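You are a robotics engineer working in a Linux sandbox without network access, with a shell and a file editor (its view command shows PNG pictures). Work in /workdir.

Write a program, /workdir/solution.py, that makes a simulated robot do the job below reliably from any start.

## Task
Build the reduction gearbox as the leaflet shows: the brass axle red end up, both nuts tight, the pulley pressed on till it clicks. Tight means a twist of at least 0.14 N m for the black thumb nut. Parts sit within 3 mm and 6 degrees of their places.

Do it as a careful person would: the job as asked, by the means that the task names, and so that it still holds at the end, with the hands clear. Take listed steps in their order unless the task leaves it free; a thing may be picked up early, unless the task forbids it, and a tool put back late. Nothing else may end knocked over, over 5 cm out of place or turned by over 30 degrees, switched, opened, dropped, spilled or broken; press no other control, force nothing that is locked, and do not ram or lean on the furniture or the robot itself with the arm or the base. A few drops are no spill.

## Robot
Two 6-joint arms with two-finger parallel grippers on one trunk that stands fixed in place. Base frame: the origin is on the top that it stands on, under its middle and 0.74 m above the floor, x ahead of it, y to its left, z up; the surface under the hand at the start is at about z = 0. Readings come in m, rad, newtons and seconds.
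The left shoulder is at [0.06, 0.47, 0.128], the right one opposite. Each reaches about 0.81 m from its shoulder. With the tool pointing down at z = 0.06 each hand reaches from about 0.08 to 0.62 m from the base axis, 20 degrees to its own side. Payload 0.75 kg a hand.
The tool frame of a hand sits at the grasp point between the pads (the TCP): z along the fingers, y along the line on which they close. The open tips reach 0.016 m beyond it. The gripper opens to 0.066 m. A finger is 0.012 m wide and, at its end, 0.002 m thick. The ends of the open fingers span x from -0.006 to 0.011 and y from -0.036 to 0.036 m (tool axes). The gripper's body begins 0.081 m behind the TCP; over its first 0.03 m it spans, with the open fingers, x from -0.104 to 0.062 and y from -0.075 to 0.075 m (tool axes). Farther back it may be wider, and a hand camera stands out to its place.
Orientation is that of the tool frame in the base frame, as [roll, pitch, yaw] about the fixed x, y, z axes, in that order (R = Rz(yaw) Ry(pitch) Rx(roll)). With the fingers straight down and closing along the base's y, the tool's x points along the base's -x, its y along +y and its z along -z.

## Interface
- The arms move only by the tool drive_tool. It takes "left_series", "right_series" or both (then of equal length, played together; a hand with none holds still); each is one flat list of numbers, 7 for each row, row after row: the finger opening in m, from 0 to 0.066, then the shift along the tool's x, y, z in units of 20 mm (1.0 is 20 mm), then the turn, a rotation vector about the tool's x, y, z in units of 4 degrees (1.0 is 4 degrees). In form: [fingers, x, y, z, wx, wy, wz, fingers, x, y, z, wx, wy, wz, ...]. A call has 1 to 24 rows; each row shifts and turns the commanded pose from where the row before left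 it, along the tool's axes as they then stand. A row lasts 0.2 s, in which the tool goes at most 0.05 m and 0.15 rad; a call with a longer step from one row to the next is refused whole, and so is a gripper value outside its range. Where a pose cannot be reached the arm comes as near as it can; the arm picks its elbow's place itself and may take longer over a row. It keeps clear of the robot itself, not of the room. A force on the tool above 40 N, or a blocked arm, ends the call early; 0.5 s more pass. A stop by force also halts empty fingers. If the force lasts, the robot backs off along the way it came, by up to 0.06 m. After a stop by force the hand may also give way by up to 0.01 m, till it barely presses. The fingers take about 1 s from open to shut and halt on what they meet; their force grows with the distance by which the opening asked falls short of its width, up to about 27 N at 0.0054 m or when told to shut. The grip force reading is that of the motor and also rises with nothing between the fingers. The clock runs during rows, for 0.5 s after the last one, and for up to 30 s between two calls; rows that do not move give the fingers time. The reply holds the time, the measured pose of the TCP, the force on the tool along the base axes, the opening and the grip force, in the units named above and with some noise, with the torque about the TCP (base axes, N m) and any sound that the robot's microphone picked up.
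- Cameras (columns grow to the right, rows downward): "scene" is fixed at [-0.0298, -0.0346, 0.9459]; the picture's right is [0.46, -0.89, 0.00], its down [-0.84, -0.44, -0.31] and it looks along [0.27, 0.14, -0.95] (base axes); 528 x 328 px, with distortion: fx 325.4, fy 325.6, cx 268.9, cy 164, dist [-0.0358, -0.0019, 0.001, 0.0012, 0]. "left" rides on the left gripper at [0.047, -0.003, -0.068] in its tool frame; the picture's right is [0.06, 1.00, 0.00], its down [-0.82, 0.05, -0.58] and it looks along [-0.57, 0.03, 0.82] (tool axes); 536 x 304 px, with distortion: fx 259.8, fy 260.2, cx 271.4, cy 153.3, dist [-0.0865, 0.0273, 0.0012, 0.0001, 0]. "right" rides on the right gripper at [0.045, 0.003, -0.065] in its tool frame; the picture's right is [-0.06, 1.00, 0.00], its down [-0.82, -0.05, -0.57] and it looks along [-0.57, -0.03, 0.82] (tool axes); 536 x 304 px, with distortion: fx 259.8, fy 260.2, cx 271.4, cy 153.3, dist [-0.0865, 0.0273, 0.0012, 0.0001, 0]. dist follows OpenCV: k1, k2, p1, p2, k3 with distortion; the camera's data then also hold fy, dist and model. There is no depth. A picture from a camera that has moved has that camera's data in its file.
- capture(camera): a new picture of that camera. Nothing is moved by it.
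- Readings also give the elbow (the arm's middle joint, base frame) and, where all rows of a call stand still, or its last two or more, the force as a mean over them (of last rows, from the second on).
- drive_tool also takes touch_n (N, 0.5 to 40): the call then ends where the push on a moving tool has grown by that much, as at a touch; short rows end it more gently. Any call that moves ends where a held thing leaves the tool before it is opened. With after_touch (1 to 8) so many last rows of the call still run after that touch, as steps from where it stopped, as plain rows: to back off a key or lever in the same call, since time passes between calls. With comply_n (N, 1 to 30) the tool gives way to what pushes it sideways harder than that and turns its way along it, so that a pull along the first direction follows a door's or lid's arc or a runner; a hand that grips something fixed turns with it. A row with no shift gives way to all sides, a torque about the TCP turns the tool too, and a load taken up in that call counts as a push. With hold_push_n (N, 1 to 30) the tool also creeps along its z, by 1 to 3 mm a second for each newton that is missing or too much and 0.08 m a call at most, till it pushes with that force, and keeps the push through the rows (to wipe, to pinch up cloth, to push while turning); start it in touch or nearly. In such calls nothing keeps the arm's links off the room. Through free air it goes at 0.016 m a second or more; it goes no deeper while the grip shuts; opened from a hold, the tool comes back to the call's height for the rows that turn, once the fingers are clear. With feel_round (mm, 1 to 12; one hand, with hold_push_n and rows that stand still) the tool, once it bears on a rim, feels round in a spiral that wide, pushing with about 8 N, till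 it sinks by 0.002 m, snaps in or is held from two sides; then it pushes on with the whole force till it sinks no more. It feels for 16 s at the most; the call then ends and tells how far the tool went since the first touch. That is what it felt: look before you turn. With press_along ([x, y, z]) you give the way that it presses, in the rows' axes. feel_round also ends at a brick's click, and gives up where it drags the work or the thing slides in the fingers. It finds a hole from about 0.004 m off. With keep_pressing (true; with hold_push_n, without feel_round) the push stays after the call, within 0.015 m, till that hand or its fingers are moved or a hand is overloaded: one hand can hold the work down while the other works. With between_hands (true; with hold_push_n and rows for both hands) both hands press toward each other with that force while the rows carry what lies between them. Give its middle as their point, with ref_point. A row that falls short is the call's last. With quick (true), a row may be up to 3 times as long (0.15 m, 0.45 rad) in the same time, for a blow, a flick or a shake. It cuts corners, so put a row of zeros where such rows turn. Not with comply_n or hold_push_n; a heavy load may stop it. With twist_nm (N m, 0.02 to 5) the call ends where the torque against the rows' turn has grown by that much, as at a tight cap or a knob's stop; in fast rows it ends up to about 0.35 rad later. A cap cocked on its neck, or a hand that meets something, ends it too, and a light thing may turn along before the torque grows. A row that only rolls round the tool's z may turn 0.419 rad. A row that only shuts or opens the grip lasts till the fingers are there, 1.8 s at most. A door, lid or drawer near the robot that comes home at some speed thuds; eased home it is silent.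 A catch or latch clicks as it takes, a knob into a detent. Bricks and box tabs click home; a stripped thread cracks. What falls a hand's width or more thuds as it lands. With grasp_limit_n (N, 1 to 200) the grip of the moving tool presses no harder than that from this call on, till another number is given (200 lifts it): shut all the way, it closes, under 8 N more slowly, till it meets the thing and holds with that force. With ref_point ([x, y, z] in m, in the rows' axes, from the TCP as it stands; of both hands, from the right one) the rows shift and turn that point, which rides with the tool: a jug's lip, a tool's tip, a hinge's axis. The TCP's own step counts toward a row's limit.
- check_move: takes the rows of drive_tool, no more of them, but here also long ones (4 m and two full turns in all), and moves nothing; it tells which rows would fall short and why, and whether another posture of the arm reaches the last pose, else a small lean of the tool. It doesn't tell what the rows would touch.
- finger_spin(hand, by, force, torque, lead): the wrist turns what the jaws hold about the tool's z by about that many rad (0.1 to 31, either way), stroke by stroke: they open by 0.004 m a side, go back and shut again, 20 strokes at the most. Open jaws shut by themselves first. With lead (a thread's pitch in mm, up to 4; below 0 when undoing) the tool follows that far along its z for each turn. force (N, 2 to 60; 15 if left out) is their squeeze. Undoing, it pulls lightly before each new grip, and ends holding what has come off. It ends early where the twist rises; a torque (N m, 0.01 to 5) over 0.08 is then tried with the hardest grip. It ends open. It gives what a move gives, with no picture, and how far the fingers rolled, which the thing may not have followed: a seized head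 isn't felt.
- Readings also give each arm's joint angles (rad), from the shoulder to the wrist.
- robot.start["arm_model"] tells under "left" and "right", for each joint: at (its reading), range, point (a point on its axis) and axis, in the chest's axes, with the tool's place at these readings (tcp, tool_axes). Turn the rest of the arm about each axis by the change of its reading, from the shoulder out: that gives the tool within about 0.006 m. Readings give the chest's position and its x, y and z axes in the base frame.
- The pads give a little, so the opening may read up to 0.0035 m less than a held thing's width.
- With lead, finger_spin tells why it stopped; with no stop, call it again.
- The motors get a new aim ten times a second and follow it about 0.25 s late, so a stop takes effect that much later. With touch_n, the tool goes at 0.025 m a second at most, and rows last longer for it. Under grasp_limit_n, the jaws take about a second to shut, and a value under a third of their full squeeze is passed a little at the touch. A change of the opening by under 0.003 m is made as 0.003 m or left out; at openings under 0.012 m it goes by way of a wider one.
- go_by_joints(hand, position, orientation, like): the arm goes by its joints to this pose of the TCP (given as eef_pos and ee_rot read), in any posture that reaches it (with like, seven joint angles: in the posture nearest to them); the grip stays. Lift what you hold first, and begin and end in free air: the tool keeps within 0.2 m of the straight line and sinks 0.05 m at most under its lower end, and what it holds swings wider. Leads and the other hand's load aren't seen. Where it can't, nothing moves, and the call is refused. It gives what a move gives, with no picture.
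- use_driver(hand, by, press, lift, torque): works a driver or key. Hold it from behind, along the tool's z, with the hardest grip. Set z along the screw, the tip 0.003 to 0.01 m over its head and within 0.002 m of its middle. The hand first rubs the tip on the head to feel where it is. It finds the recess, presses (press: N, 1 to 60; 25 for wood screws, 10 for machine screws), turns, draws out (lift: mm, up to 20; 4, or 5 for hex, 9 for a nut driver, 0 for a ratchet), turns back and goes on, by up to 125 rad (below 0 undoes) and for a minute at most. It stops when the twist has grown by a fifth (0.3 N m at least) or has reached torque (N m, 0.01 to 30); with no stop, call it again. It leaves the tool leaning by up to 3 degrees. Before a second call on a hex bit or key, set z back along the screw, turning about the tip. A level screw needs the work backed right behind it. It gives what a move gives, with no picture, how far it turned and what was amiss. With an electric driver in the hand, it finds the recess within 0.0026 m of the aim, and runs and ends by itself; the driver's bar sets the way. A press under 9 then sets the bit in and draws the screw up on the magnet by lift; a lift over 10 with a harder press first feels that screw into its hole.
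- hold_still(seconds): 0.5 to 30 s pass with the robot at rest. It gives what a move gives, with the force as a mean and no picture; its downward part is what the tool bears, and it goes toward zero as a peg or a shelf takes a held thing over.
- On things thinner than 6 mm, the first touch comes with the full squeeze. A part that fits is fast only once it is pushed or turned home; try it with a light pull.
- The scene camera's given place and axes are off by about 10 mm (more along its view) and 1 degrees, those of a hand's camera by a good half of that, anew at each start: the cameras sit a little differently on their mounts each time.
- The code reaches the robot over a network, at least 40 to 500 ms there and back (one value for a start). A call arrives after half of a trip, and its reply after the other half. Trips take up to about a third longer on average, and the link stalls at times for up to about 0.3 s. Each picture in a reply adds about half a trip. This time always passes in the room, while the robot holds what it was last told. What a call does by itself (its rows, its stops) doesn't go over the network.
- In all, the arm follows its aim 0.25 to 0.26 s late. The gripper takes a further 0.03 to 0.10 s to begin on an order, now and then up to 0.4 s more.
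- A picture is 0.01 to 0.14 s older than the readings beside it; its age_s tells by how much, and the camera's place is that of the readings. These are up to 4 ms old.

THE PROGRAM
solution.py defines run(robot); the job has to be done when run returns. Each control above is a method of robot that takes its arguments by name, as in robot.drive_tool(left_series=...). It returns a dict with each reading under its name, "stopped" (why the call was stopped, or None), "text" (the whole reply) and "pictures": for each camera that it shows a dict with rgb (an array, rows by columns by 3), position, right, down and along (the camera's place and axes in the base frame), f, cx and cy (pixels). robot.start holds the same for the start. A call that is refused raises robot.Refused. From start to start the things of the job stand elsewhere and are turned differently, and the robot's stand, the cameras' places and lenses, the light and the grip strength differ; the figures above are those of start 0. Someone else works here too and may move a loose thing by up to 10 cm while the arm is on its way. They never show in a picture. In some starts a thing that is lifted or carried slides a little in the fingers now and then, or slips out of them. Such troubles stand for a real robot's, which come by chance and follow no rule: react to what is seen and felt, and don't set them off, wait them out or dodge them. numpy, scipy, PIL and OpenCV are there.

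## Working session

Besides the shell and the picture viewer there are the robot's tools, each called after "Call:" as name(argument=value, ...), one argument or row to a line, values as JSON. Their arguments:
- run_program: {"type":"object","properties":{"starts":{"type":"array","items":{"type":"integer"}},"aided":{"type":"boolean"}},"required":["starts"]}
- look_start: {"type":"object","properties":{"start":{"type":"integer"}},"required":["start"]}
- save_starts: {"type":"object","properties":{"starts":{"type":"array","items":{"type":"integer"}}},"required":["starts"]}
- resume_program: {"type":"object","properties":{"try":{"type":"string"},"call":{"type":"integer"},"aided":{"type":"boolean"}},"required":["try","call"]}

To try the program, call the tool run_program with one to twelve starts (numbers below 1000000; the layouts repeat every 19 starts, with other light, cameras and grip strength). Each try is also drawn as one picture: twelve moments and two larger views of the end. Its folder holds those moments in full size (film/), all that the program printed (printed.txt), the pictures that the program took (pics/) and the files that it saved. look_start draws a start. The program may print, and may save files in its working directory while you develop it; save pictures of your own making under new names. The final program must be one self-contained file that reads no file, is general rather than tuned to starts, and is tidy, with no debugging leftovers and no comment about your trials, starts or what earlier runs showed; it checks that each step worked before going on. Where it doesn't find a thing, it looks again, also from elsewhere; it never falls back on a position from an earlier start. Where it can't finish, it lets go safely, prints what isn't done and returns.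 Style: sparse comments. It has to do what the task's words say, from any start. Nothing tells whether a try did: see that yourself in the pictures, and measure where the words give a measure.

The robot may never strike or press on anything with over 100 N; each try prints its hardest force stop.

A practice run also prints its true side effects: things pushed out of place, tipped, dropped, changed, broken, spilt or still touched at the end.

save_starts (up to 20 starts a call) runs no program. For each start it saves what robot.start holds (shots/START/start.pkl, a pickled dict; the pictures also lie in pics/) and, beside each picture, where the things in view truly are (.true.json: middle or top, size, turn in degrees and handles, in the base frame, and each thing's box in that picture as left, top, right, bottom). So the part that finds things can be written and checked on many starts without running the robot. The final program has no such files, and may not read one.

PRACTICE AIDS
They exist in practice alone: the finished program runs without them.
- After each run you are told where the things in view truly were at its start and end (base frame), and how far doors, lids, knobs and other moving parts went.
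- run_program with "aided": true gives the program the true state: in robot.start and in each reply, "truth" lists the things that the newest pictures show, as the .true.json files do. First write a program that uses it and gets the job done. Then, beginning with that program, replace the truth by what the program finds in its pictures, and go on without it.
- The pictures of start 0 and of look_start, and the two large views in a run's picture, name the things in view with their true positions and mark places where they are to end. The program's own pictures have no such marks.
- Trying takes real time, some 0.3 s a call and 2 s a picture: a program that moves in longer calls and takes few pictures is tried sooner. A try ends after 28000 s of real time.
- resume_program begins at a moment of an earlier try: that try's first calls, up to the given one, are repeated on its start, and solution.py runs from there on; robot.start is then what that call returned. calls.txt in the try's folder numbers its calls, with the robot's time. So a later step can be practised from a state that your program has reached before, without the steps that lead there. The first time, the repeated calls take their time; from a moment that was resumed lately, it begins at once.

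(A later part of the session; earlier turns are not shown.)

```bash
cd /workdir && sed -n 1,480p src/g_job.py
```

```text
# ---------------------------------------------------------------- moving and looking

CRUISE = 112.
PARKED = 210, 0, 0, 220
YAWS = np.radians(np.arange(0, 360, 15))


class Scout:
    """Moves the hands about the table and finds the things on it."""

    def __init__(self, robot):
        self.robot = robot
        self.arms = [Arm(robot, side) for side in ('right', 'left')]
        self.room = Room(self.arms)
        self.views = []
        self.bed = self.load = self.hold = None

    def move(self, T, step=30.):
        self.follow(self.arm.line(T, step))

    def follow(self, path, learn=True):
        if not self.arm.track(path, learn):
            raise Trouble(f'the {self.arm.side} hand was stopped: {self.arm.reply["stopped"]}')

    def bulk(self, T):
        """Points on the hand and on its load."""
        load = [apply(self.hold, self.load.shape.points)] if self.load else []
        return apply(T, np.vstack([*hand_points(round(self.arm.gap)), *load]))

    def raised(self, T, height=CRUISE):
        return shift(0, 0, max(0, height - self.bulk(T)[:, 2].min())) @ T

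    def passable(self, q):
        T = self.arm.pose(q)
        points = self.bulk(T)
        return (min(self.room.clearance(points, [self.load]), points[:, 2].min()) > 12
                and not (T[2, 3] < 125 and self.arm.cramped(T))
                and self.room.risk(self.arm, T, round(self.arm.gap), [self.load]) < 30)

    def travel(self, T):
        """Goes over everything to T. A load stays close above the table as far as its way is open."""
        arm = self.arm
        if self.load and self.bulk(arm.pose())[:, 2].min() < 60:
            path = arm.line(frame(T[:3, :3], (*T[:2, 3], arm.pose()[2, 3])), 25)
            free = list(itertools.takewhile(self.passable, path))
            if len(free) > 2 or len(free) == len(path):
                self.follow(free)
            if len(free) == len(path):
                return self.move(T, 20)
        start, end = self.raised(arm.pose()), self.raised(T)
        if start[2, 3] > arm.pose()[2, 3] + 5:
            self.move(start, 20)
        if not all(map(self.passable, arm.line(end, 30)[:-1])):
            middle = [260, np.clip((start[1, 3] + end[1, 3]) / 2, *sorted(arm.shoulder[1] * np.array([0.3, 0.8]))),
                      max(start[2, 3], end[2, 3]) + 20]
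            for M in (start, end):
                self.move(frame(M[:3, :3], middle), 40)
        self.move(end, 40)
        if end[2, 3] > T[2, 3]:
            self.move(T, 20)

    def settle(self, T, tolerance):
        """Brings the fingertips close to their place at T, unless they come to rest on something."""
        arm, tips = self.arm, np.array([0, 0, TIP])
        self.move(T, 10)
        for attempt in range(4):
            miss = apply(arm.pose(), tips) - apply(T, tips)
            if norm(miss * [1, 1, 0.5]) < tolerance or attempt == 3:
                break
            self.follow([arm.finely(T, tips, 1.5)], learn=abs(miss[2]) > 1.5 and T[2, 3] > 30)
        trace('settled', attempt, miss, self.arm.force)  # dev
        if norm(miss) > tolerance + 6:
            raise Trouble(f'the {arm.side} hand does not get to its place')

    def park(self):
        self.travel(self.arm.polar(*PARKED))

    def use(self, arm):
        if arm is not self.arm:
            self.park()
            self.arm = arm

    def look(self):
        view = self.arm.look()
        if self.load:
            self.load.pose = view.tool @ self.hold
        return view

    def lookout(self, arm, point, distance, yaws, lean, aheads):
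        """The best (cost, pose) for a look at a point that lies so far beyond the hand and to its camera's side."""
        poses = []
        for yaw, tried, ahead in itertools.product(yaws, (-25, -15, -5, 5, 15), aheads):
            R = tool_down(yaw, radians(tried))
            poses.append((abs(tried - lean) / 10 + abs(ahead - aheads[0]) / 50 + abs(wrap(yaw - yaws[0], pi)),
                          frame(R, point - R @ [ahead, 0, distance])))
        return self.room.best_pose(arm, poses, round(arm.gap), [self.load])

    def look_at(self, point, distance, yaws, lean=0., aheads=(-20,), arms=(), limit=30.):
        """A picture of a point by the handiest of these arms, or None where it is out of reach."""
        cost, T, arm = min(((*self.lookout(arm, point, distance, yaws, lean, aheads), arm) for arm in arms or [self.arm]),
                           key=lambda option: option[0] + 2 * (option[2] is not self.arm))
        if cost > limit:
            return None
        self.use(arm)
        self.travel(self.raised(T) if self.load else T)
        return self.look()

    @staticmethod
    def doubt(view, pose, times):
        return ON_TABLE + own_axes(view.arm.wobble(view.q), pose) * times ** 2

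    # ------------------------------------------------------------ the survey

    def sweep(self, arms, height):
        for arm in arms:
            for spot in SURVEY:
                self.use(arm)
                try:
                    self.travel(arm.polar(*spot, height))
                except Trouble:
                    continue
                yield self.look()

    def survey(self):
        """Calibrates both arms and their cameras, and maps the table."""
        for self.arm in self.arms[::-1]:
            self.arm.sync()
            self.arm.mount = View(self.robot.start['pictures'][self.arm.side], self.arm).fit_mount()[0]
            self.move(self.arm.polar(*PARKED), 40)
        for height in (200, 245):
            self.views += self.sweep(self.arms, height)
            sightings = self.make_map()
            if all(len(self.room.all(kind)) == count for kind, count in LOOSE.items()):
                break
        if not self.room.all('rack'):
            raise Impasse('the bed, the bridge plate or the rack was not found')
        bridge, rack = self.room.all('bridge plate') + self.room.all('rack')
        self.room.furnish(bridge)
        axles = {x: Thing(kind, rack.pose @ shift(x, 0, 4)) for x, kind in SLOTS.items()}
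        self.room.things += axles.values()
        for arm in self.arms[::-1]:
            self.use(arm)
            target = min(self.bed, bridge, key=lambda thing: norm(thing.pose[:3, 3] - arm.shoulder) - 60 * (thing is self.bed))
            sightings += self.circle_round(target.pose[:3, 3])
        self.calibrate(sightings)
        for x, axle in axles.items():
            axle.pose = axle.home = rack.pose @ shift(x, 0, 4)
        for kind, count in LOOSE.items():
            for _ in range(count - len(self.room.all(kind))):
                self.room.things.append(Thing(kind, self.bed.pose))
                self.room.things[-1].lost = True
        for arm in self.arms: trace('calib', arm.side, np.degrees(arm.errors), untwist(arm.offset) * [1, 1, 1, 57, 57, 57])  # dev
        for thing in self.room.things: trace('  found', thing.kind, thing.pose[:2, 3], sum(s[1] is thing for s in sightings))  # dev

    def calibrate(self, sightings):
        calibrate(sightings)
        for view in self.views:
            view.prepare()

    def make_map(self):
        for arm in self.arms:
            own = [view.fit_mount() for view in self.views[::2] if view.arm is arm]
            twists = [untwist(mount @ inv(arm.mount)) for mount, fit in own if fit.support > 0.85]
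            arm.mount = twist(np.median(twists or [np.zeros(6)], 0)) @ arm.mount
        for view in self.views:
            view.prepare()
        beds, bridges = gather(self.views, 'bed', 0, 8, 0.6), gather(self.views, 'bridge plate', REST_HEIGHT, 8, 0.6)
        if not beds or not bridges:
            return []
        self.bed = beds[0][0]
        self.room.things, sightings = [self.bed, bridges[0][0]], beds[0][1] + bridges[0][1]
        self.calibrate(sightings)
        for kind, count in LOOSE.items():
            for thing, seen in gather(self.views, kind, 0, 1.5, 0.5, self.room.things)[:count]:
                self.room.things.append(thing)
                sightings += seen
        self.calibrate(sightings)
        return sightings

    def circle_round(self, point):
        """Looks at a place with the wrist turned several ways."""
        outward, sightings = atan2(*(point - self.arm.shoulder)[1::-1]), []
        for turn, lean in ((-130, -10), (-70, 5), (0, 15), (70, -15), (130, 0)):
            try:
                view = self.look_at(point, 140, [outward + radians(turn)], lean, (20, -15, 55), limit=8)
            except Trouble:
                continue
            for thing in self.room.things if view else []:
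                others = self.room.near(thing)
                if thing.shape.paint and norm(thing.pose[:3, 3] - view.eye) < 350 \
                        and view.outline(thing.shape, thing.pose, others)[1] > (0.9 if thing.shape.round else 0.4):
                    fit = view.match(thing.shape, thing.pose, (7, 7, 0), self.doubt(view, thing.pose, 5), others)
                    if fit.support > 0.6:
                        sightings.append((view, thing, fit))
        return sightings

    # ------------------------------------------------------------ things that are gone from their places

    def find(self, thing):
        """Looks for a thing round the place where it was last seen, and then all over the table."""
        arms = [self.arm] if self.load else sorted(self.arms, key=lambda arm: arm is not self.arm)
        hints = [(thing.kind, thing.home)] if 'axle' in thing.kind else []
        for height in (190, 150):
            tried = []
            nearby = (self.look_at(thing.pose[:3, 3] + [x, y, 0], height, YAWS[::2] + pi / 2 * bool(y), arms=arms)
                      for x, y in ((0, 0), (-70, 0), (70, 0), (0, -70), (0, 70)))
            for view in filter(None, itertools.chain(nearby, self.sweep(arms, height + 10))):
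                for _, form, pose in self.candidates(view, thing, hints)[:2]:
                    if all(apart(pose, other) > 12 for other in tried):
                        tried.append(pose)
                        if self.examine(thing, form, pose, arms):
                            return
        raise Impasse(f'the {thing.kind} was not found')

    def candidates(self, view, thing, hints):
        """Where and how a thing may be, by a picture and by (form, pose) hints: (merit, form, pose), the best first."""
        known, found = self.room.known(thing), []
        for form, pose in hints:
            if view.outline(thing.shaped(form), pose, known)[1] > 0.5:
                fit = view.match(thing.shaped(form), pose, (4, 4, 0), self.doubt(view, pose, 1.5), known)
                found.append((0.9 * fit.support, form, level(fit.pose, pose[2, 3])))
        floors = {'bed': [0], 'bridge plate': [0, REST_HEIGHT]}.get(thing.kind, [0, BED_HEIGHT])
        for form, floor in itertools.product((thing.kind, 'lying ' + thing.kind), floors):
            if form not in SHAPES or not SHAPES[form].paint:
                continue
            for merit, fit in sight(view, thing.shaped(form), floor, 1.5, known, 5):
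                pose = level(fit.pose, floor)
                borne = floor != BED_HEIGHT or self.bed.covers(level(pose, 10))
                if merit > 0.42 and borne and not any(other.covers(pose) for other in known) \
                        and (form == thing.kind or self.earlier(SHAPES[form], pose) < 0.7 * fit.support):
                    found.append((merit, form, pose))
        found = sorted((item for item in found if item[0] > 0.42), key=lambda item: -item[0])
        trace('search', thing.kind, [(round(m, 2), f, p[:3, 3].round(), round(heading(p), 2)) for m, f, p in found], 'true', true_of(thing.kind, thing.pose), view=view, fits=[(SHAPES[f], p, known) for m, f, p in found])  # dev
        return found

    def earlier(self, shape, pose):
        """How well a shape fits that place in the survey's pictures, from before anything was dropped."""
        views = sorted((view for view in self.views if view.outline(shape, pose, ())[1] > 0.8),
                       key=lambda view: norm(view.eye - pose[:3, 3]))
        return np.median([view.match(shape, pose, (3, 3, 0), self.doubt(view, pose, 1.5)).support
                          for view in views[:3]] or [0])

    def examine(self, thing, form, place, arms):
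        """Takes close looks at a place from several sides; the thing is there if two of them agree."""
        seen, pairs = [], []
        for turn in (pi / 2, pi / 4, 0):
            view = self.look_at(place[:3, 3], 110 + thing.shape.radius / 2, YAWS[::2] + heading(place) + turn, arms=arms)
            new = self.candidates(view, thing, [(form, place)]) if view else []
            pairs += [(a[0] + b[0], *max(a, b, key=lambda item: item[0])[1:]) for a in new for b in seen
                      if a[1] == b[1] and norm(a[2][:3, 3] - b[2][:3, 3]) < 6]
            seen += new
            if any(merit > 1.4 for merit, _, _ in pairs) or not seen and turn < pi / 2:
                break
        if pairs:
            thing.become(*max(pairs, key=lambda pair: pair[0])[1:])
        return bool(pairs)


# ---------------------------------------------------------------- taking and laying down

class Grip(NamedTuple):
    """How a part is held: its width there, the heights of the fingertips and of the grip's top, and where along it."""
    width: float
    tips: float
    top: float
    along: float = 0.


class Step(NamedTuple):
    """A part's place along the bed, and its foot's height when seated, when let go and when it first meets the bed."""
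    kind: str
    x: float
    seat: float
    low: float
    mouth: float


GRIPS = {'motor': Grip(24, 8, 27), 'steel axle': Grip(6, 26, 48), 'brass axle': Grip(6, 28, 50),
         'long collar': Grip(13, 3, 18), 'short collar': Grip(13, 1.2, 9), 'white gear': Grip(18, 7.2, 16),
         'yellow gear': Grip(18, 7.2, 16), 'green gear': Grip(16, 7.2, 14), 'bridge plate': Grip(24, -2, 6),
         'thumb nut': Grip(22, 2.5, 12), 'pulley': Grip(34, 2, 14),
         'lying motor': Grip(24, 3, 21, 1), 'lying steel axle': Grip(6, -0.7, 6, 8), 'lying brass axle': Grip(6, -0.7, 6, 4),
         'lying long collar': Grip(13, 0.5, 12, 2), 'lying short collar': Grip(13, 0.5, 12),
         'lying thumb nut': Grip(22, 3, 19), 'lying pulley': Grip(34, 8, 26)}
STEPS = [Step('motor', POCKET, 6, 15.5, 22), Step('steel axle', FIRST, 22, 22, 34), Step('steel axle', MIDDLE, 22, 22, 34),
         Step('brass axle', OUTPUT, 22, 22, 34), Step('long collar', OUTPUT, 34, 34, 88),
         Step('short collar', MIDDLE, 34, 34, 76), Step('white gear', FIRST, 34, 34, 76),
         Step('yellow gear', MIDDLE, 43, 43, 76), Step('green gear', OUTPUT, 52, 52, 88), Step('bridge plate', 0, 67, 67, 88),
         Step('thumb nut', POSTS[0], 73, 78, 81), Step('thumb nut', POSTS[1], 73, 78, 81), Step('pulley', OUTPUT, 77, 77, 88)]
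TWO_WAY = 'steel axle', 'long collar', 'short collar'
SPARE = 12.
AWKWARD = 8.
STEEP = radians(25)


def attitude(T):
    """The yaw and lean of a tool that points about downward."""
    return atan2(T[1, 1], T[0, 1]) - pi / 2, atan2(-T[2, 0], -T[2, 2])


def slant(hold):
    """The angle between a held part's axis and the fingers."""
    return atan2(-hold[0, 2], -hold[2, 2])


def tilted(hold, angle, pivot):
    return shift(*pivot) @ frame(rot(0, angle, 0)) @ inv(shift(*pivot)) @ hold


def grasp_pose(form, pose, yaw, lean):
    """The tool's pose that holds a part which is at pose."""
    grip, R = GRIPS[form], tool_down(yaw, lean)
    tips = grip.tips if form.startswith('lying') else max(grip.tips, 1.2 - pose[2, 3])
    pad = R @ [0 if form == 'thumb nut' else 2, 0, TIP - (grip.top - tips) / 2]
    lowest = min((R @ [x, 0, TIP])[2] for x in (-3, 9))
    return frame(R, (*(apply(pose, [grip.along, 0, 0]) - pad)[:2], pose[2, 3] + tips - lowest))


class Handler(Scout):
    """Takes parts up, watches them in the fingers and lays them down."""

    def __init__(self, robot):
        super().__init__(robot)
        self.taken = self.hold_spread = self.hold_support = None
        self.patience = AWKWARD

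    def grasps(self, arm, part, pose, lean):
        """The best (cost, pose) of the tool round a part; steeply leaning fingers point to a lying part's foot."""
        yaws = YAWS if part.shape.round else heading(pose) + np.array([0, pi])
        if part.lying and abs(lean) > STEEP:
            yaws = [heading(pose) + pi * (lean > 0)]
        poses = [(0., grasp_pose(part.form, pose, yaw, lean)) for yaw in yaws]
        return self.room.best_pose(arm, poses, GRIPS[part.kind].width + SPARE, [part], (0, 15, CRUISE - pose[2, 3]))

    def puts(self, part, hold, arm, goal, rise, spins=YAWS):
        """The best (cost, pose) of the tool that sets a part at goal, when it is held like that."""
        poses = [(0., goal @ flat(0, 0, spin) @ inv(hold)) for spin in (spins if SHAPES[part.kind].round else [0])]
        return self.room.best_pose(arm, poses, GRIPS[part.kind].width + SPARE, [part], (0, 15, rise))

    def delivers(self, part, hold, arm, step):
        return self.puts(part, hold, arm, self.bed.pose @ shift(step.x, 0, step.low), step.mouth - step.low + 45)

    def plan(self, part, pose, step=None):
        """The best (cost, arm, tool's pose, part's pose) to take a part, so that it can go to the place of a step.

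        A lying axle is taken slantwise and goes straight to its bush; other lying parts are stood up first.
        """
        leans = {lean: (lean / 14) ** 2 + 0.3 * (lean < 0) for lean in (0, 8, -8, 16, -16, 24, -24, 32, -32)}
        if part.lying:
            leans = {35: 0, -35: 1.5, 40: 1.5, -30: 3} if step else {0: 5, 12: 6, -12: 6}
        elif step and step.kind == 'thumb nut':
            leans = {0: 0}
        elif 'axle' in part.kind:
            leans = {8: 0, 16: 0.7, 0: 1, 24: 2, 32: 4, -12: 12}
        poses = [pose, pose @ flat(0, 0, pi)] if part.lying and part.kind in TWO_WAY else [pose]
        best = np.inf, None, None, None
        for (lean, cost), arm, pose in itertools.product(leans.items(), self.arms, poses):
            cost += 0.1 * (arm is not self.arm)
            if cost < best[0]:
                taking, T = self.grasps(arm, part, pose, radians(lean))
                cost += taking
                if cost < best[0] and step and (not part.lying or 'axle' in part.kind):
                    cost += self.delivers(part, inv(T) @ pose @ part.shape.rest, arm, step)[0]
                if cost < best[0]:
                    best = cost, arm, T, pose
        return best

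    def fetch(self, step):
        """Takes up the part for a step; one that no hand can bring there is taken to be passed on."""
        parts = self.room.all(step.kind)
        for part in parts:
            if part.lost:
                self.find(part)
        parts = [part for part in parts if part.lying] or parts
        plans = [(*self.plan(part, part.pose, step), part) for part in parts]
        if min(plan[0] for plan in plans) > self.patience:
            plans += [(*self.plan(part, part.pose), part) for part in parts if part.lying or 'axle' not in part.kind]
        cost, arm, T, pose, part = min(plans, key=lambda plan: plan[0])
        if T is None:
            raise Trouble(f'the {step.kind} is out of reach')
        trace('=== plan', step, part.form, cost, arm.side, 'lean', np.degrees(attitude(T)[1]), arm.joints(T))  # dev
        part.pose = pose
        self.use(arm)
        self.pick(part, T)

    def pick(self, part, T):
        arm, grip, floor = self.arm, GRIPS[part.form], part.pose[2, 3]
        (yaw, lean), others = attitude(T), self.room.near(part)
        self.travel(T @ shift(0, 0, -max(50, (CRUISE + TIP - T[2, 3]) / cos(lean))))
        for rise in (None, part.shape.height - grip.tips + 10, 5, 0):
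            if rise is not None:
                if arm.grip == OPEN:
                    arm.fingers(grip.width + SPARE)
                if not part.shape.round:
                    yaw += wrap(heading(part.pose) - yaw, pi)
                self.settle(shift(0, 0, rise) @ grasp_pose(part.form, part.pose, yaw, lean), 3 if rise else 1)
            view = self.look()
            reach = 6 if rise is None or rise > 5 else 2.5
            fit = view.match(part.shape, part.pose, (reach, reach, 0), self.doubt(view, part.pose, 1.5), others)
            trace('sees', part.form, fit.support, fit.seen, untwist(inv(part.pose) @ fit.pose) * [1, 1, 1, 57, 57, 57], 'in tool', (inv(view.tool) @ fit.pose)[:3, 3], 'true', true_of(part.kind, fit.pose), view=view, fits=[(part.shape, fit.pose, others)])  # dev
            if fit.support < 0.33:
                part.lost = True
                raise Trouble(f'the {part.kind} is not where it was')
            part.pose = level(fit.pose, floor)
        arm.fingers(0, grasp_limit_n=200)
        trace('shut', arm.gap, arm.reply[arm.side + '_grip_force'], arm.force)  # dev
        hold = inv(view.tool) @ fit.pose
        if abs(lean) > STEEP:
            hold = hold @ part.shape.rest
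            part.become(part.kind, view.tool @ hold)
        self.take(part, hold)
        self.move(shift(0, 0, 34) @ arm.pose(), 8)
        self.see_load(self.look())
        if 'axle' not in part.kind and abs(lean) < STEEP and (self.askew() or self.slid() > 2.5):
            self.set_down(level(part.pose, floor) @ inv(self.hold), floor)
            raise Trouble(f'the {part.kind} slid in the fingers')

    def take(self, part, hold):
        """Notes a new load, which the pads have centred and squared."""
        axis = hold[:3, 0 if part.lying else 2]
        hold = frame(rot(*np.cross(axis, axis * [1, 0, 1])) @ hold[:3, :3], hold[:3, 3] * [1, 0, 1])
        self.load, self.hold, self.taken, self.hold_support = part, hold, hold, 1.
        self.hold_spread = own_axes(spread_of(0.6, 0.25, 0.6, 0.4, 1.5, 1), hold, frame(p=hold[:3, 3])) \
            + spread_of(0, 0, 0, 0, 0, 5 if part.shape.round else 0.1)
        self.check_grip()

    def holds(self):
        return -4.5 < self.arm.gap - GRIPS[self.load.kind].width < 2.5

    def check_grip(self):
        if not self.holds():
            raise Trouble(f'the {self.load.kind} is not in the fingers')

    def slid(self):
        return (self.hold - self.taken)[2, 3]

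    def askew(self):
        return abs(slant(self.hold) - slant(self.taken)) > radians(10) or self.hold_support < 0.33

    def see_load(self, view):
        """Measures how the part sits in the fingers, where it may have slid down or tilted."""
        self.check_grip()
        shape, holds = self.load.shape, [self.hold, self.taken][:1 + (self.hold is not self.taken)]
        fits = [view.match(shape, view.tool @ hold, (1, 1, 0), self.hold_spread) for hold in holds]
        fit = fits[-1] if fits[-1].support > fits[0].support + 0.03 else fits[0]
        if fit.support < max(0.45, 0.88 * self.hold_support):
            least, axes = fit.support + 0.1, flat(0, 0, attitude(view.tool)[0])
            for tilt in np.radians([0, -8, 8, -16, 16, -24, 24, -32, 32]):
                pose = shift(0, 0, -4) @ view.tool @ tilted(self.hold, tilt, (2, 0, TIP - 7))
                pose = view.search(shape, pose, (2, 0, 6), 1., axes=axes)
                other = view.match(shape, pose, (0.5, 0.5, 0.5), self.hold_spread * 3)
                if other.support > least:
                    fit, least = other, other.support + 0.02
        self.hold_support = fit.support
        trace('held', view.gap, fit.support, fit.seen, 'moved', (inv(view.tool) @ fit.pose - self.hold)[:3, 3], 'up', np.degrees((inv(view.tool) @ fit.pose)[:2, 2]), 'est', fit.pose[:3, 3], 'true', true_of(self.load.kind, fit.pose), view=view, fits=[(self.load.shape, fit.pose, [])])  # dev
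        if fit.support > 0.4:
            self.hold = inv(view.tool) @ fit.pose
        self.load.pose = view.tool @ self.hold

    def free_spots(self, part):
        """Places on the table where a part can wait, the handiest first."""
        reach = part.shape.radius + 24
        patch = grid(*[np.linspace(-reach, reach, 9)] * 2, [3])
        patch = patch[norm(patch, axis=1) < reach + 1]
        handy = (part.pose[:2, 3] + 3 * np.array([250, 0])) / 4
        for x, y in sorted(grid(range(140, 381, 30), range(-150, 331, 30)), key=lambda spot: norm(spot - handy)):
            if self.room.clearance(patch + [x, y, 0], [part]) > 3:
                yield flat(x, y, heading(self.bed.pose))

    def lay_down(self, step):
        """Sets the load on the table, where a hand can take it from to its place.

        A part that is held slantwise is let go a little short of upright, and rocks onto its foot.
        """
        arm, part, best = self.arm, self.load, (np.inf, None)
        angle = 0 if part.lying else slant(self.hold)
        hold = tilted(self.hold, np.clip(angle, -0.66, 0.66) - angle, self.hold[:3, 3])
```

```bash
cd /workdir && sed -n 481,925p src/g_job.py
```

```text
        for spot in itertools.islice(self.free_spots(part), 25):
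            for pose in (spot @ flat(0, 0, turn) for turn in (YAWS[::3] if part.lying else [0])):
                cost, T = self.puts(part, hold, arm, pose, CRUISE, [0] if part.lying else YAWS)
                if cost < best[0]:
                    cost += min(self.plan(part, pose, step)[0], 50)
                    best = min(best, (cost, T), key=lambda option: option[0])
            if best[0] < 4:
                break
        trace('=== lay down', part.form, best[0], None if best[1] is None else best[1][:3, 3])  # dev
        if best[1] is None:
            raise Trouble(f'there is no place to lay the {part.kind} down')
        self.patience += 4
        self.set_down(best[1], 0)

    def set_down(self, T, floor):
        part = self.load
        self.travel(self.raised(T, floor + 14))
        self.see_load(self.look())
        lowest = apply(T @ self.hold, part.shape.points)[:, 2].min()
        self.arm.go(self.raised(shift(0, 0, floor - 2 - lowest) @ T, -2), 4, learn=False)
        trace('set down', (self.arm.pose() @ self.hold)[:3, 3], self.arm.force)  # dev
        part.pose = level(self.arm.pose() @ self.hold, floor)
        self.let_go(GRIPS[part.kind].width + SPARE, 40)

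    def let_go(self, gap, rise):
        self.load = None
        self.arm.ease()
        self.arm.fingers(gap)
        self.move(shift(0, 0, rise) @ self.arm.pose(), 10)
        self.arm.fingers(OPEN)


# ---------------------------------------------------------------- the assembly

THREAD = 6.
TIGHT = 0.23


class Job(Handler):
    """Fits the parts to the bed. A part that has been let go on its place is placed, till it is seen to be home."""

    def __init__(self, robot):
        super().__init__(robot)
        self.placed, self.felt_home = None, False
        self.done = self.turned = 0

    def see_bed(self, view, spread, reach):
        bed, others = self.bed, [part for part in (self.load, self.placed) if part]
        fit = view.match(bed.shape, bed.pose, (1, 1, 0), spread, others)
        if reach:
            other = view.match(bed.shape, bed.pose, (reach, reach, 0), spread, others)
            fit = other if other.support > fit.support + 0.05 else fit
        trace('bed', fit.support, fit.seen, untwist(inv(bed.pose) @ fit.pose) * [1, 1, 1, 57, 57, 57], 'at', fit.pose[:3, 3], 'true', true_of('bed', fit.pose), view=view, fits=[(bed.shape, fit.pose, others)])  # dev
        if fit.support < 0.4 or fit.seen < 0.12:
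            return fit._replace(spread=spread)
        bed.pose = fit.pose
        return fit

    def watch_bed(self, step):
        """Makes sure where the bed is, by looks at the whole of it."""
        bed = self.bed
        for attempt in range(4):
            if attempt == 2:
                self.find(bed)
            bed.pose = level(bed.pose, 0)
            yaws = heading(bed.pose) + pi / 2 + attempt % 2 * 0.6 + YAWS[::2]
            view = self.look_at(apply(bed.pose, [step.x / 2, 0, BED_HEIGHT]), 150, yaws, aheads=(-10,))
            if view and self.see_bed(view, self.doubt(view, bed.pose, 2), 7).support > 0.55:
                bed.pose = level(bed.pose, 0)
                return
        raise Trouble('the bed is not seen well')

    def over(self, step, z, T, aside=(0, 0), turn=0.):
        """The tool's pose, turned about like T, that holds the load upright over its place."""
        goal = self.bed.pose @ shift(step.x + aside[0], aside[1], z)
        if self.load.shape.round:
            turn += heading(inv(goal) @ T @ self.hold)
        return goal @ flat(0, 0, turn) @ inv(self.hold)

    def foot(self, step):
        """Where the load's foot is, from its place on the bed's underside."""
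        return (inv(self.bed.pose) @ self.arm.pose() @ self.hold)[:3, 3] - [step.x, 0, 0]

    def approach(self, step, T, watched):
        """Comes down to the mouth from look to look. The bridge would hide the bed, so it comes from the sides."""
        stations = [(0, max(100, step.mouth + 35)), (0, step.mouth + 16), (0, step.mouth + 6)]
        if not self.load.shape.round:
            stations[:2] = (45, step.mouth + 20), (-45, step.mouth + 20)
        spread = None
        for aside, z in stations:
            goal = self.over(step, z, T, (0, aside))
            if spread is None:
                self.travel(goal)
            else:
                self.move(goal, 12)
            view = self.look()
            self.see_load(view)
            if spread is None:
                fit = self.see_bed(view, self.doubt(view, self.bed.pose, 2) * (0.25 if watched else 1), 3 if watched else 7)
            else:
                fit = self.see_bed(view, spread + own_axes(self.arm.wobble(view.q), self.bed.pose) * 0.3, 0)
            if fit.support < 0.33 < fit.seen or spread is None and not watched and (fit.support < 0.55 or fit.seen < 0.2):
                raise Trouble('the bed is not seen where it was')
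            spread = fit.spread

    def hover(self, step, T, aside):
        """Holds the load just above the mouth, and well over the spot."""
        for _ in range(4):
            foot = self.foot(step)
            clear = 2 < foot[2] - step.mouth < 9
            trace('hover', aside, foot - [0, 0, step.mouth])  # dev
            if clear and norm(foot[:2] - aside) < 0.4:
                break
            goal = self.over(step, foot[2] if clear else step.mouth + 6, T, aside if foot[2] > step.mouth + 2 else foot)
            self.follow([self.arm.finely(goal, self.hold[:3, 3])], learn=False)

    def bear(self, step, T, aside, z, force, wiggle=0.):
        """Lets the load bear down toward height z, while it circles and turns a little."""
        turn = wiggle * (0.08 if self.load.shape.round else 0.008)
        round_trip = [(0, 0, 0), (1, 0, 1), (0, 1, -1), (-1, 0, 1), (0, -1, -1), (1, 0, 0), (0, 0, 0)]
        poses = [self.over(step, z, T, aside + wiggle * np.array(xy), turn * way)
                 for *xy, way in (np.repeat(round_trip, 2, 0) if wiggle else round_trip[:1])]
        self.arm.press(poses, self.hold[:3, 3], force)
        trace('  bear', force, wiggle, 'to', z, self.foot(step), self.arm.force, sounds(self.arm))  # dev
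        self.check_grip()

    def sink(self, step, T, aside, goal, wiggles):
        """Lets the load sink to a height. Where it halts, each (force, size) of wiggles is tried."""
        while (z := self.foot(step)[2]) > goal:
            for force, size in [(4, 0), *wiggles]:
                self.bear(step, T, aside, min(z - 2.5, step.mouth - 1), force, size)
                if self.foot(step)[2] < max(z - 1, goal):
                    break
            else:
                return False
        return True

    def enter(self, step, T, sweep):
        """Tries the likeliest spots one after the other, till the load sinks into the mouth or takes the thread."""
        spots = grid(*[np.arange(-3, 3.1, 0.25)] * 2)
        gaps = norm(spots[:, None] - spots, axis=2)
        belief = (1 + (spots ** 2).sum(1) / 1.5) ** -2.5
        for attempt in range(8):
            aside = spots[((gaps < 0.9) @ belief).argmax()]
            if attempt:
                self.move(self.over(step, step.mouth + 7, T, self.foot(step)), 4)
                self.see_load(self.look())
            self.hover(step, T, aside)
            if self.sink(step, T, aside, step.mouth - 3.5, [(4, 0.8)] if sweep else [(5, 1), (9, 1.5)]) and not sweep:
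                return (aside + self.foot(step)[:2]) / 2
            if sweep and self.start_thread(step, T, sweep):
                return aside
            belief *= 1 - 0.85 * np.exp(-(norm(spots - aside, axis=1) / 1.1) ** 4)
        raise Trouble(f'the {step.kind} did not go in')

    def lower(self, step, T, aside):
        """Leads the load down to where it is let go."""
        self.sink(step, T, aside, step.low + 1.5, [(5, 1), (7, 1.5), (9, 2), (12, 2)])
        z = self.foot(step)[2]
        if z > step.mouth - min(8, (step.mouth - step.low) / 2):
            raise Trouble(f'the {step.kind} did not go down')
        if step.low == step.seat and z > step.seat:
            self.bear(step, T, aside, z - 2, 4)

    def press_on(self, step, T, aside):
        """Presses the held pulley harder and harder, till it clicks."""
        self.sink(step, T, aside, step.seat + 3, [(5, 1), (7, 1.5)])
        for force in (8, 12, 16, 20, 24, 28, 31, 34):
            if self.clicked():
                return
            self.bear(step, T, aside, max(step.seat, self.foot(step)[2] - 1), force)

    def clicked(self):
        return 'snap' in self.arm.heard or 'click' in self.arm.heard

    def push(self, step, height):
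        """Pushes the placed part home with the fingertips, and feels whether it is there."""
        part, top = self.placed, step.seat + self.placed.shape.height
        point, gap = np.array([6.5, 0, TIP + 0.5]), 0 if step.kind == 'motor' or 'axle' in step.kind else 9
        yaws = YAWS if part.shape.round else heading(self.bed.pose) + np.array([0, pi])

        def at(z, R):
            return frame(R, apply(self.bed.pose, [step.x, 0, z]) - R @ point)

        def tips():
            return apply(inv(self.bed.pose) @ arm.pose(), point)[2]

        poses = [(lean / 10, at(top + 1, tool_down(yaw, radians(lean)))) for yaw in yaws for lean in (0, 10, 20, 30)]
        _, T, arm = min(((*self.room.best_pose(arm, poses, gap + 3, [part], (0, 60)), arm) for arm in self.arms),
                        key=lambda option: option[0] + 3 * (option[2] is not self.arm))
        self.felt_home = False
        if T is None:
            return
        self.use(arm)
        R, hover = T[:3, :3], max(top + height, step.mouth) + 7
        self.travel(at(hover + 25, R))
        self.see_bed(view := self.look(), self.doubt(view, self.bed.pose, 1.5), 3)
        arm.fingers(gap + 6 * bool(gap))
        self.settle(at(hover, R), 1)
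        self.settle(at(top + height + 6, R), 1)
        arm.fingers(gap)
        for force in (4, 8, 12, 18, 24) + (28, 31, 34) * (step.kind == 'pulley'):
            before = np.inf
            while top - 4 < tips() < before - 0.8:
                before = tips()
                arm.press([at(max(top - 1, before - 2.5), R)], point, force)
                trace('push', force, apply(inv(self.bed.pose) @ arm.pose(), point) - [step.x, 0, top], arm.force, sounds(arm))  # dev
            felt = tips() - top
            self.felt_home = self.clicked() if step.kind == 'pulley' else -3 < felt < 1.5 and force > 4
            if self.felt_home or felt < -4:
                break
        self.move(at(top + max(felt, 0) + 5, R), 5)
        self.let_go(gap + 6, hover - top + 20)

    # ------------------------------------------------------------ the nuts

    def roll_span(self, step):
        """The tool's pose over a tight nut, at the start of the last joint's widest free span, and that span."""
        arm = self.arm
        q = arm.joints(frame(tool_down(0), apply(self.bed.pose, [step.x, 0, step.seat + 3.5 + TIP])))

        def free(angle):
            return self.room.risk(arm, arm.pose(np.r_[q[:5], angle]), 34, [self.load, self.placed]) < 10

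        spans = [list(angles) for clear, angles in itertools.groupby(np.arange(-2.9, 2.95, 0.1), free) if clear]
        span = max(spans, key=len, default=[])
        trace('span', span[:1], span[-1:])  # dev
        if len(span) < 6:
            raise Trouble('there is no room to turn the nut')
        return arm.pose(np.r_[q[:5], span[0]]), span[0], span[-1]

    def start_thread(self, step, T, sweep):
        """Turns the nut on the stud's tip, and tries with a light pull whether the thread has taken it."""
        arm, point, start = self.arm, self.hold[:3, 3], self.foot(step)
        turns = np.linspace(0, sweep, int(sweep / 0.12) + 2)
        arm.press([self.over(step, start[2] - 1, T, start, -turn) for turn in turns], point, 3)
        turned = self.foot(step)
        trace('turned', turned, arm.force)  # dev
        for _ in range(2):
            arm.press([self.over(step, self.foot(step)[2] + 1, T, turned, -sweep)], point, -4)
            trace('pull', self.foot(step), arm.force)  # dev
        arm.ease()
        return self.foot(step)[2] < turned[2] + 1.8

    def tighten(self, step, low, high):
        """Runs the nut down its stud stroke by stroke with a light grip, and tightens it with a hard one."""
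        arm, nut = self.arm, self.placed
        seated, firm, torque, most = False, 0, TIGHT, self.turned + 2 * THREAD * 2 * pi
        while firm < 2:
            if self.turned > most:
                raise Trouble('the nut did not get tight')
            arm.fingers(32)
            arm.roll(low - arm.q[5])
            view = self.look()
            nut.pose[2, 3] = self.bed.pose[2, 3] + step.seat + (0 if seated else max(0, THREAD - self.turned / (2 * pi)))
            fit = view.match(nut.shape, nut.pose, (3, 3, 0), spread_of(2, 2, 1, 0.5, 0.5, 5))
            trace('nut', self.turned, fit.support, (inv(view.tool) @ fit.pose)[:3, 3], fit.pose[:3, 3] - nut.pose[:3, 3], 'true', true_of('thumb nut', fit.pose), view=view, fits=[(nut.shape, fit.pose, [])])  # dev
            if fit.support < 0.4:
                raise Trouble('the nut is not seen on its stud')
            nut.pose = level(fit.pose, (nut.pose[2, 3] + fit.pose[2, 3]) / 2)
            T = frame(tool_down(attitude(arm.pose())[0]), nut.pose[:3, 3] + (3.2 + TIP) * UP)
            if norm(T[:3, 3] - arm.pose()[:3, 3]) > 1.3:
                self.settle(T, 1.3)
            arm.fingers(0, grasp_limit_n=200 if seated else 9)
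            before, hard = arm.q[5], seated
            if hard:
                arm.roll(0.42, 0.025, twist_nm=torque)
            else:
                arm.roll(high - low, twist_nm=0.08)
            self.turned += max(arm.q[5] - before, 0.3)
            stopped = 'torque' in (arm.reply['stopped'] or '') and arm.gap > 15
            seated = stopped or not hard and self.turned > (THREAD + 1) * 2 * pi
            firm += hard and stopped
            torque -= 0.02 * (hard and not stopped and torque > 0.19)
            trace('stroke', arm.q[5] - before, seated, firm, arm.gap, arm.force, arm.reply[arm.side + '_moment'], sounds(arm))  # dev
        self.felt_home = True
        self.let_go(31, 40)

    # ------------------------------------------------------------ the steps

    def way_down(self, step):
        """The best (cost, tool's pose, foot's height) to let the load go at its place."""
        options = [(*self.delivers(self.load, self.hold, self.arm, step._replace(low=low)), low)
                   for low in (step.low, step.low + 4, step.low + 8) if low == step.low or low < step.mouth - 7]
        return min(options, key=lambda option: option[0] + option[2])

    def deliver(self, step, wary):
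        """Brings the load to its place and lets it go there, or lays it down to be taken anew."""
        arm, part = self.arm, self.load
        stands, slantwise = 'axle' not in step.kind, abs(slant(self.hold)) > radians(42)
        if part.lying or stands and (slantwise or self.askew()):
            return self.lay_down(step)
        if stands and self.way_down(step)[0] > self.patience + 4:
            return self.lay_down(step)
        watched = wary or slantwise or not part.shape.round
        if watched:
            self.watch_bed(step)
        self.bed.pose = level(self.bed.pose, 0)
        cost, T, low = self.way_down(step)
        trace('=== deliver', cost, low, None if T is None else arm.joints(T))  # dev
        if T is None:
            raise Trouble(f'the place of the {step.kind} is out of reach')
        sweep = 0
        if step.kind == 'thumb nut':
            T, first, last = self.roll_span(step)
            sweep = min(2.5, last - first)
        self.approach(step, T, watched)
        if stands and self.askew():
            return self.lay_down(step)
        arm.heard = ''
        aside = self.enter(step, T, sweep)
        if sweep:
            self.place(step, False)
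            self.turned = sweep
            return self.tighten(step, first, last)
        if step.kind == 'pulley':
            self.press_on(step, T, aside)
        else:
            self.lower(step._replace(low=low), T, aside)
        self.place(step, self.clicked() if step.kind == 'pulley' else self.foot(step)[2] < step.seat + 2)
        self.let_go(GRIPS[step.kind].width + 9, step.mouth - step.seat + 25)

    def place(self, step, felt_home):
        self.load.pose = self.bed.pose @ shift(step.x, 0, step.seat)
        self.load, self.placed, self.felt_home, self.turned = None, self.load, felt_home, 0

    def inspect(self, step):
        """How far above its seat the placed part is seen, from the side."""
        part, bed, span = self.placed, self.bed, step.mouth - step.seat
        support, height = 0, 0
        for turn in (0, 0.7, -0.7):
            bed.pose = level(bed.pose, 0)
            point = apply(bed.pose, [step.x, 0, step.seat + part.shape.height])
            yaws = heading(bed.pose) + pi / 2 + turn + YAWS[::2]
            view = self.look_at(point, max(70, 125 - point[2]), yaws, 15, (-35,))
            if not view:
                continue
            part.pose = bed.pose @ shift(step.x, 0, step.seat)
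            if self.see_bed(view, self.doubt(view, bed.pose, 2), 4).support < 0.4:
                self.watch_bed(step)
                continue
            seat, spread = bed.pose @ shift(step.x, 0, step.seat), spread_of(0.5, 0.5, 1.5, 1, 1, 5 if part.shape.round else 0.3)
            fit = view.match(part.shape, seat, (0.5, 0.5, 1), spread, [bed])
            higher = view.search(part.shape, seat @ shift(0, 0, span / 2 + 2), (0, 0, span / 2), 1., [bed])
            higher = view.match(part.shape, higher, (0.5, 0.5, 1), spread, [bed])
            trace('inspect', step.kind, fit.support, fit.seen, (inv(seat) @ fit.pose)[:3, 3], 'or', higher.support, (inv(seat) @ higher.pose)[:3, 3], 'true', true_of(step.kind, seat), view=view, fits=[(part.shape, fit.pose, [bed])])  # dev
            fit = higher if higher.support > fit.support + 0.08 else fit
            support, height = max((support, height), (fit.support, (inv(seat) @ fit.pose)[2, 3]))
            if support > 0.55:
                break
        if support < 0.4:
            part.pose, part.lost, self.placed = level(part.pose, 0), True, None
            raise Trouble(f'the {step.kind} is not on its place')
        return max(height, 0)

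    def finish(self, step):
        """Makes sure that the placed part is home; one that will not go there is left to be taken up again."""
        part, height = self.placed, self.inspect(step)
        if step.kind == 'thumb nut':
            if height > 2.5 or not self.felt_home:
                T, first, last = self.roll_span(step)
                self.travel(shift(0, 0, 25) @ T)
                self.tighten(step, first, last)
                if self.inspect(step) > 3:
                    raise Trouble('the nut sticks above its seat')
        elif height > 2 or not self.felt_home:
            self.push(step, height)
            height = 0 if self.felt_home else self.inspect(step)
            if height > 2.5:
                part.pose, self.placed = level(part.pose, self.bed.pose[2, 3] + step.seat + height), None
                raise Trouble(f'the {step.kind} sticks above its seat')
        if step.kind == 'pulley' and not self.felt_home:
            raise Trouble('the pulley did not click')
        self.room.things.remove(part)
        self.bed.shape, self.placed = self.bed.shape.carrying(part.shape, step.x, step.seat), None

    def recover(self, step):
        """Brings the hand up into free air. A part that has left it may be on its place, or is to be looked for."""
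        arm, part = self.arm, self.load
        if part and not self.holds():
            foot = self.foot(step)
            if norm(foot[:2]) < 5 and foot[2] < step.mouth + 15:
                self.place(step, False)
            else:
                self.load, part.pose, part.lost = None, level(arm.pose() @ self.hold, 0), True
        if not self.load:
            arm.fingers(min(OPEN, max(arm.gap + 8, 14)))
        arm.go(self.raised(shift(0, 0, 10) @ arm.pose()), 10, learn=False)
        arm.sync()
        if not self.load:
            arm.fingers(OPEN)

    def do(self, step):
        troubled, self.patience, self.room.mishaps = False, AWKWARD, []
        for attempt in range(14):
            checkpoint(self, 'step')  # dev
            try:
                if troubled:
                    self.recover(step)
                    checkpoint(self, 'recovered')  # dev
                wary, troubled = troubled and bool(self.load), False
                if not self.load and not self.placed:
                    self.fetch(step)
                if self.load:
                    self.deliver(step, wary)
                if self.placed:
                    return self.finish(step)
            except (Trouble, self.robot.Refused) as trouble:
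                print(f'{step.kind}: {trouble}')
                trace('TROUBLE', trouble, sounds(self.arm))  # dev
                self.room.mishaps.append(self.arm.pose())
                troubled = True
        raise Impasse(f'the {step.kind} could not be fitted')

    def build(self):
        for step in STEPS[self.done:]:
            self.do(step)
            self.done += 1

    def withdraw(self):
        """Lays down what the hand still holds, and takes it away from the work."""
        step = STEPS[min(self.done, len(STEPS) - 1)]
        for _ in range(3):
            try:
                self.recover(step)
                if self.load:
                    self.lay_down(step)
                return self.park()
            except (Trouble, self.robot.Refused) as trouble:
                print(trouble)


def run(robot):
    job = Job(robot)
    try:
        job.survey()
        job.build()
        print('The gearbox is built.')
    except (Impasse, Trouble, robot.Refused) as trouble:
        print(f'Stopped, as {trouble}. Not fitted:', ', '.join(step.kind for step in STEPS[job.done:]))
    job.withdraw()
```

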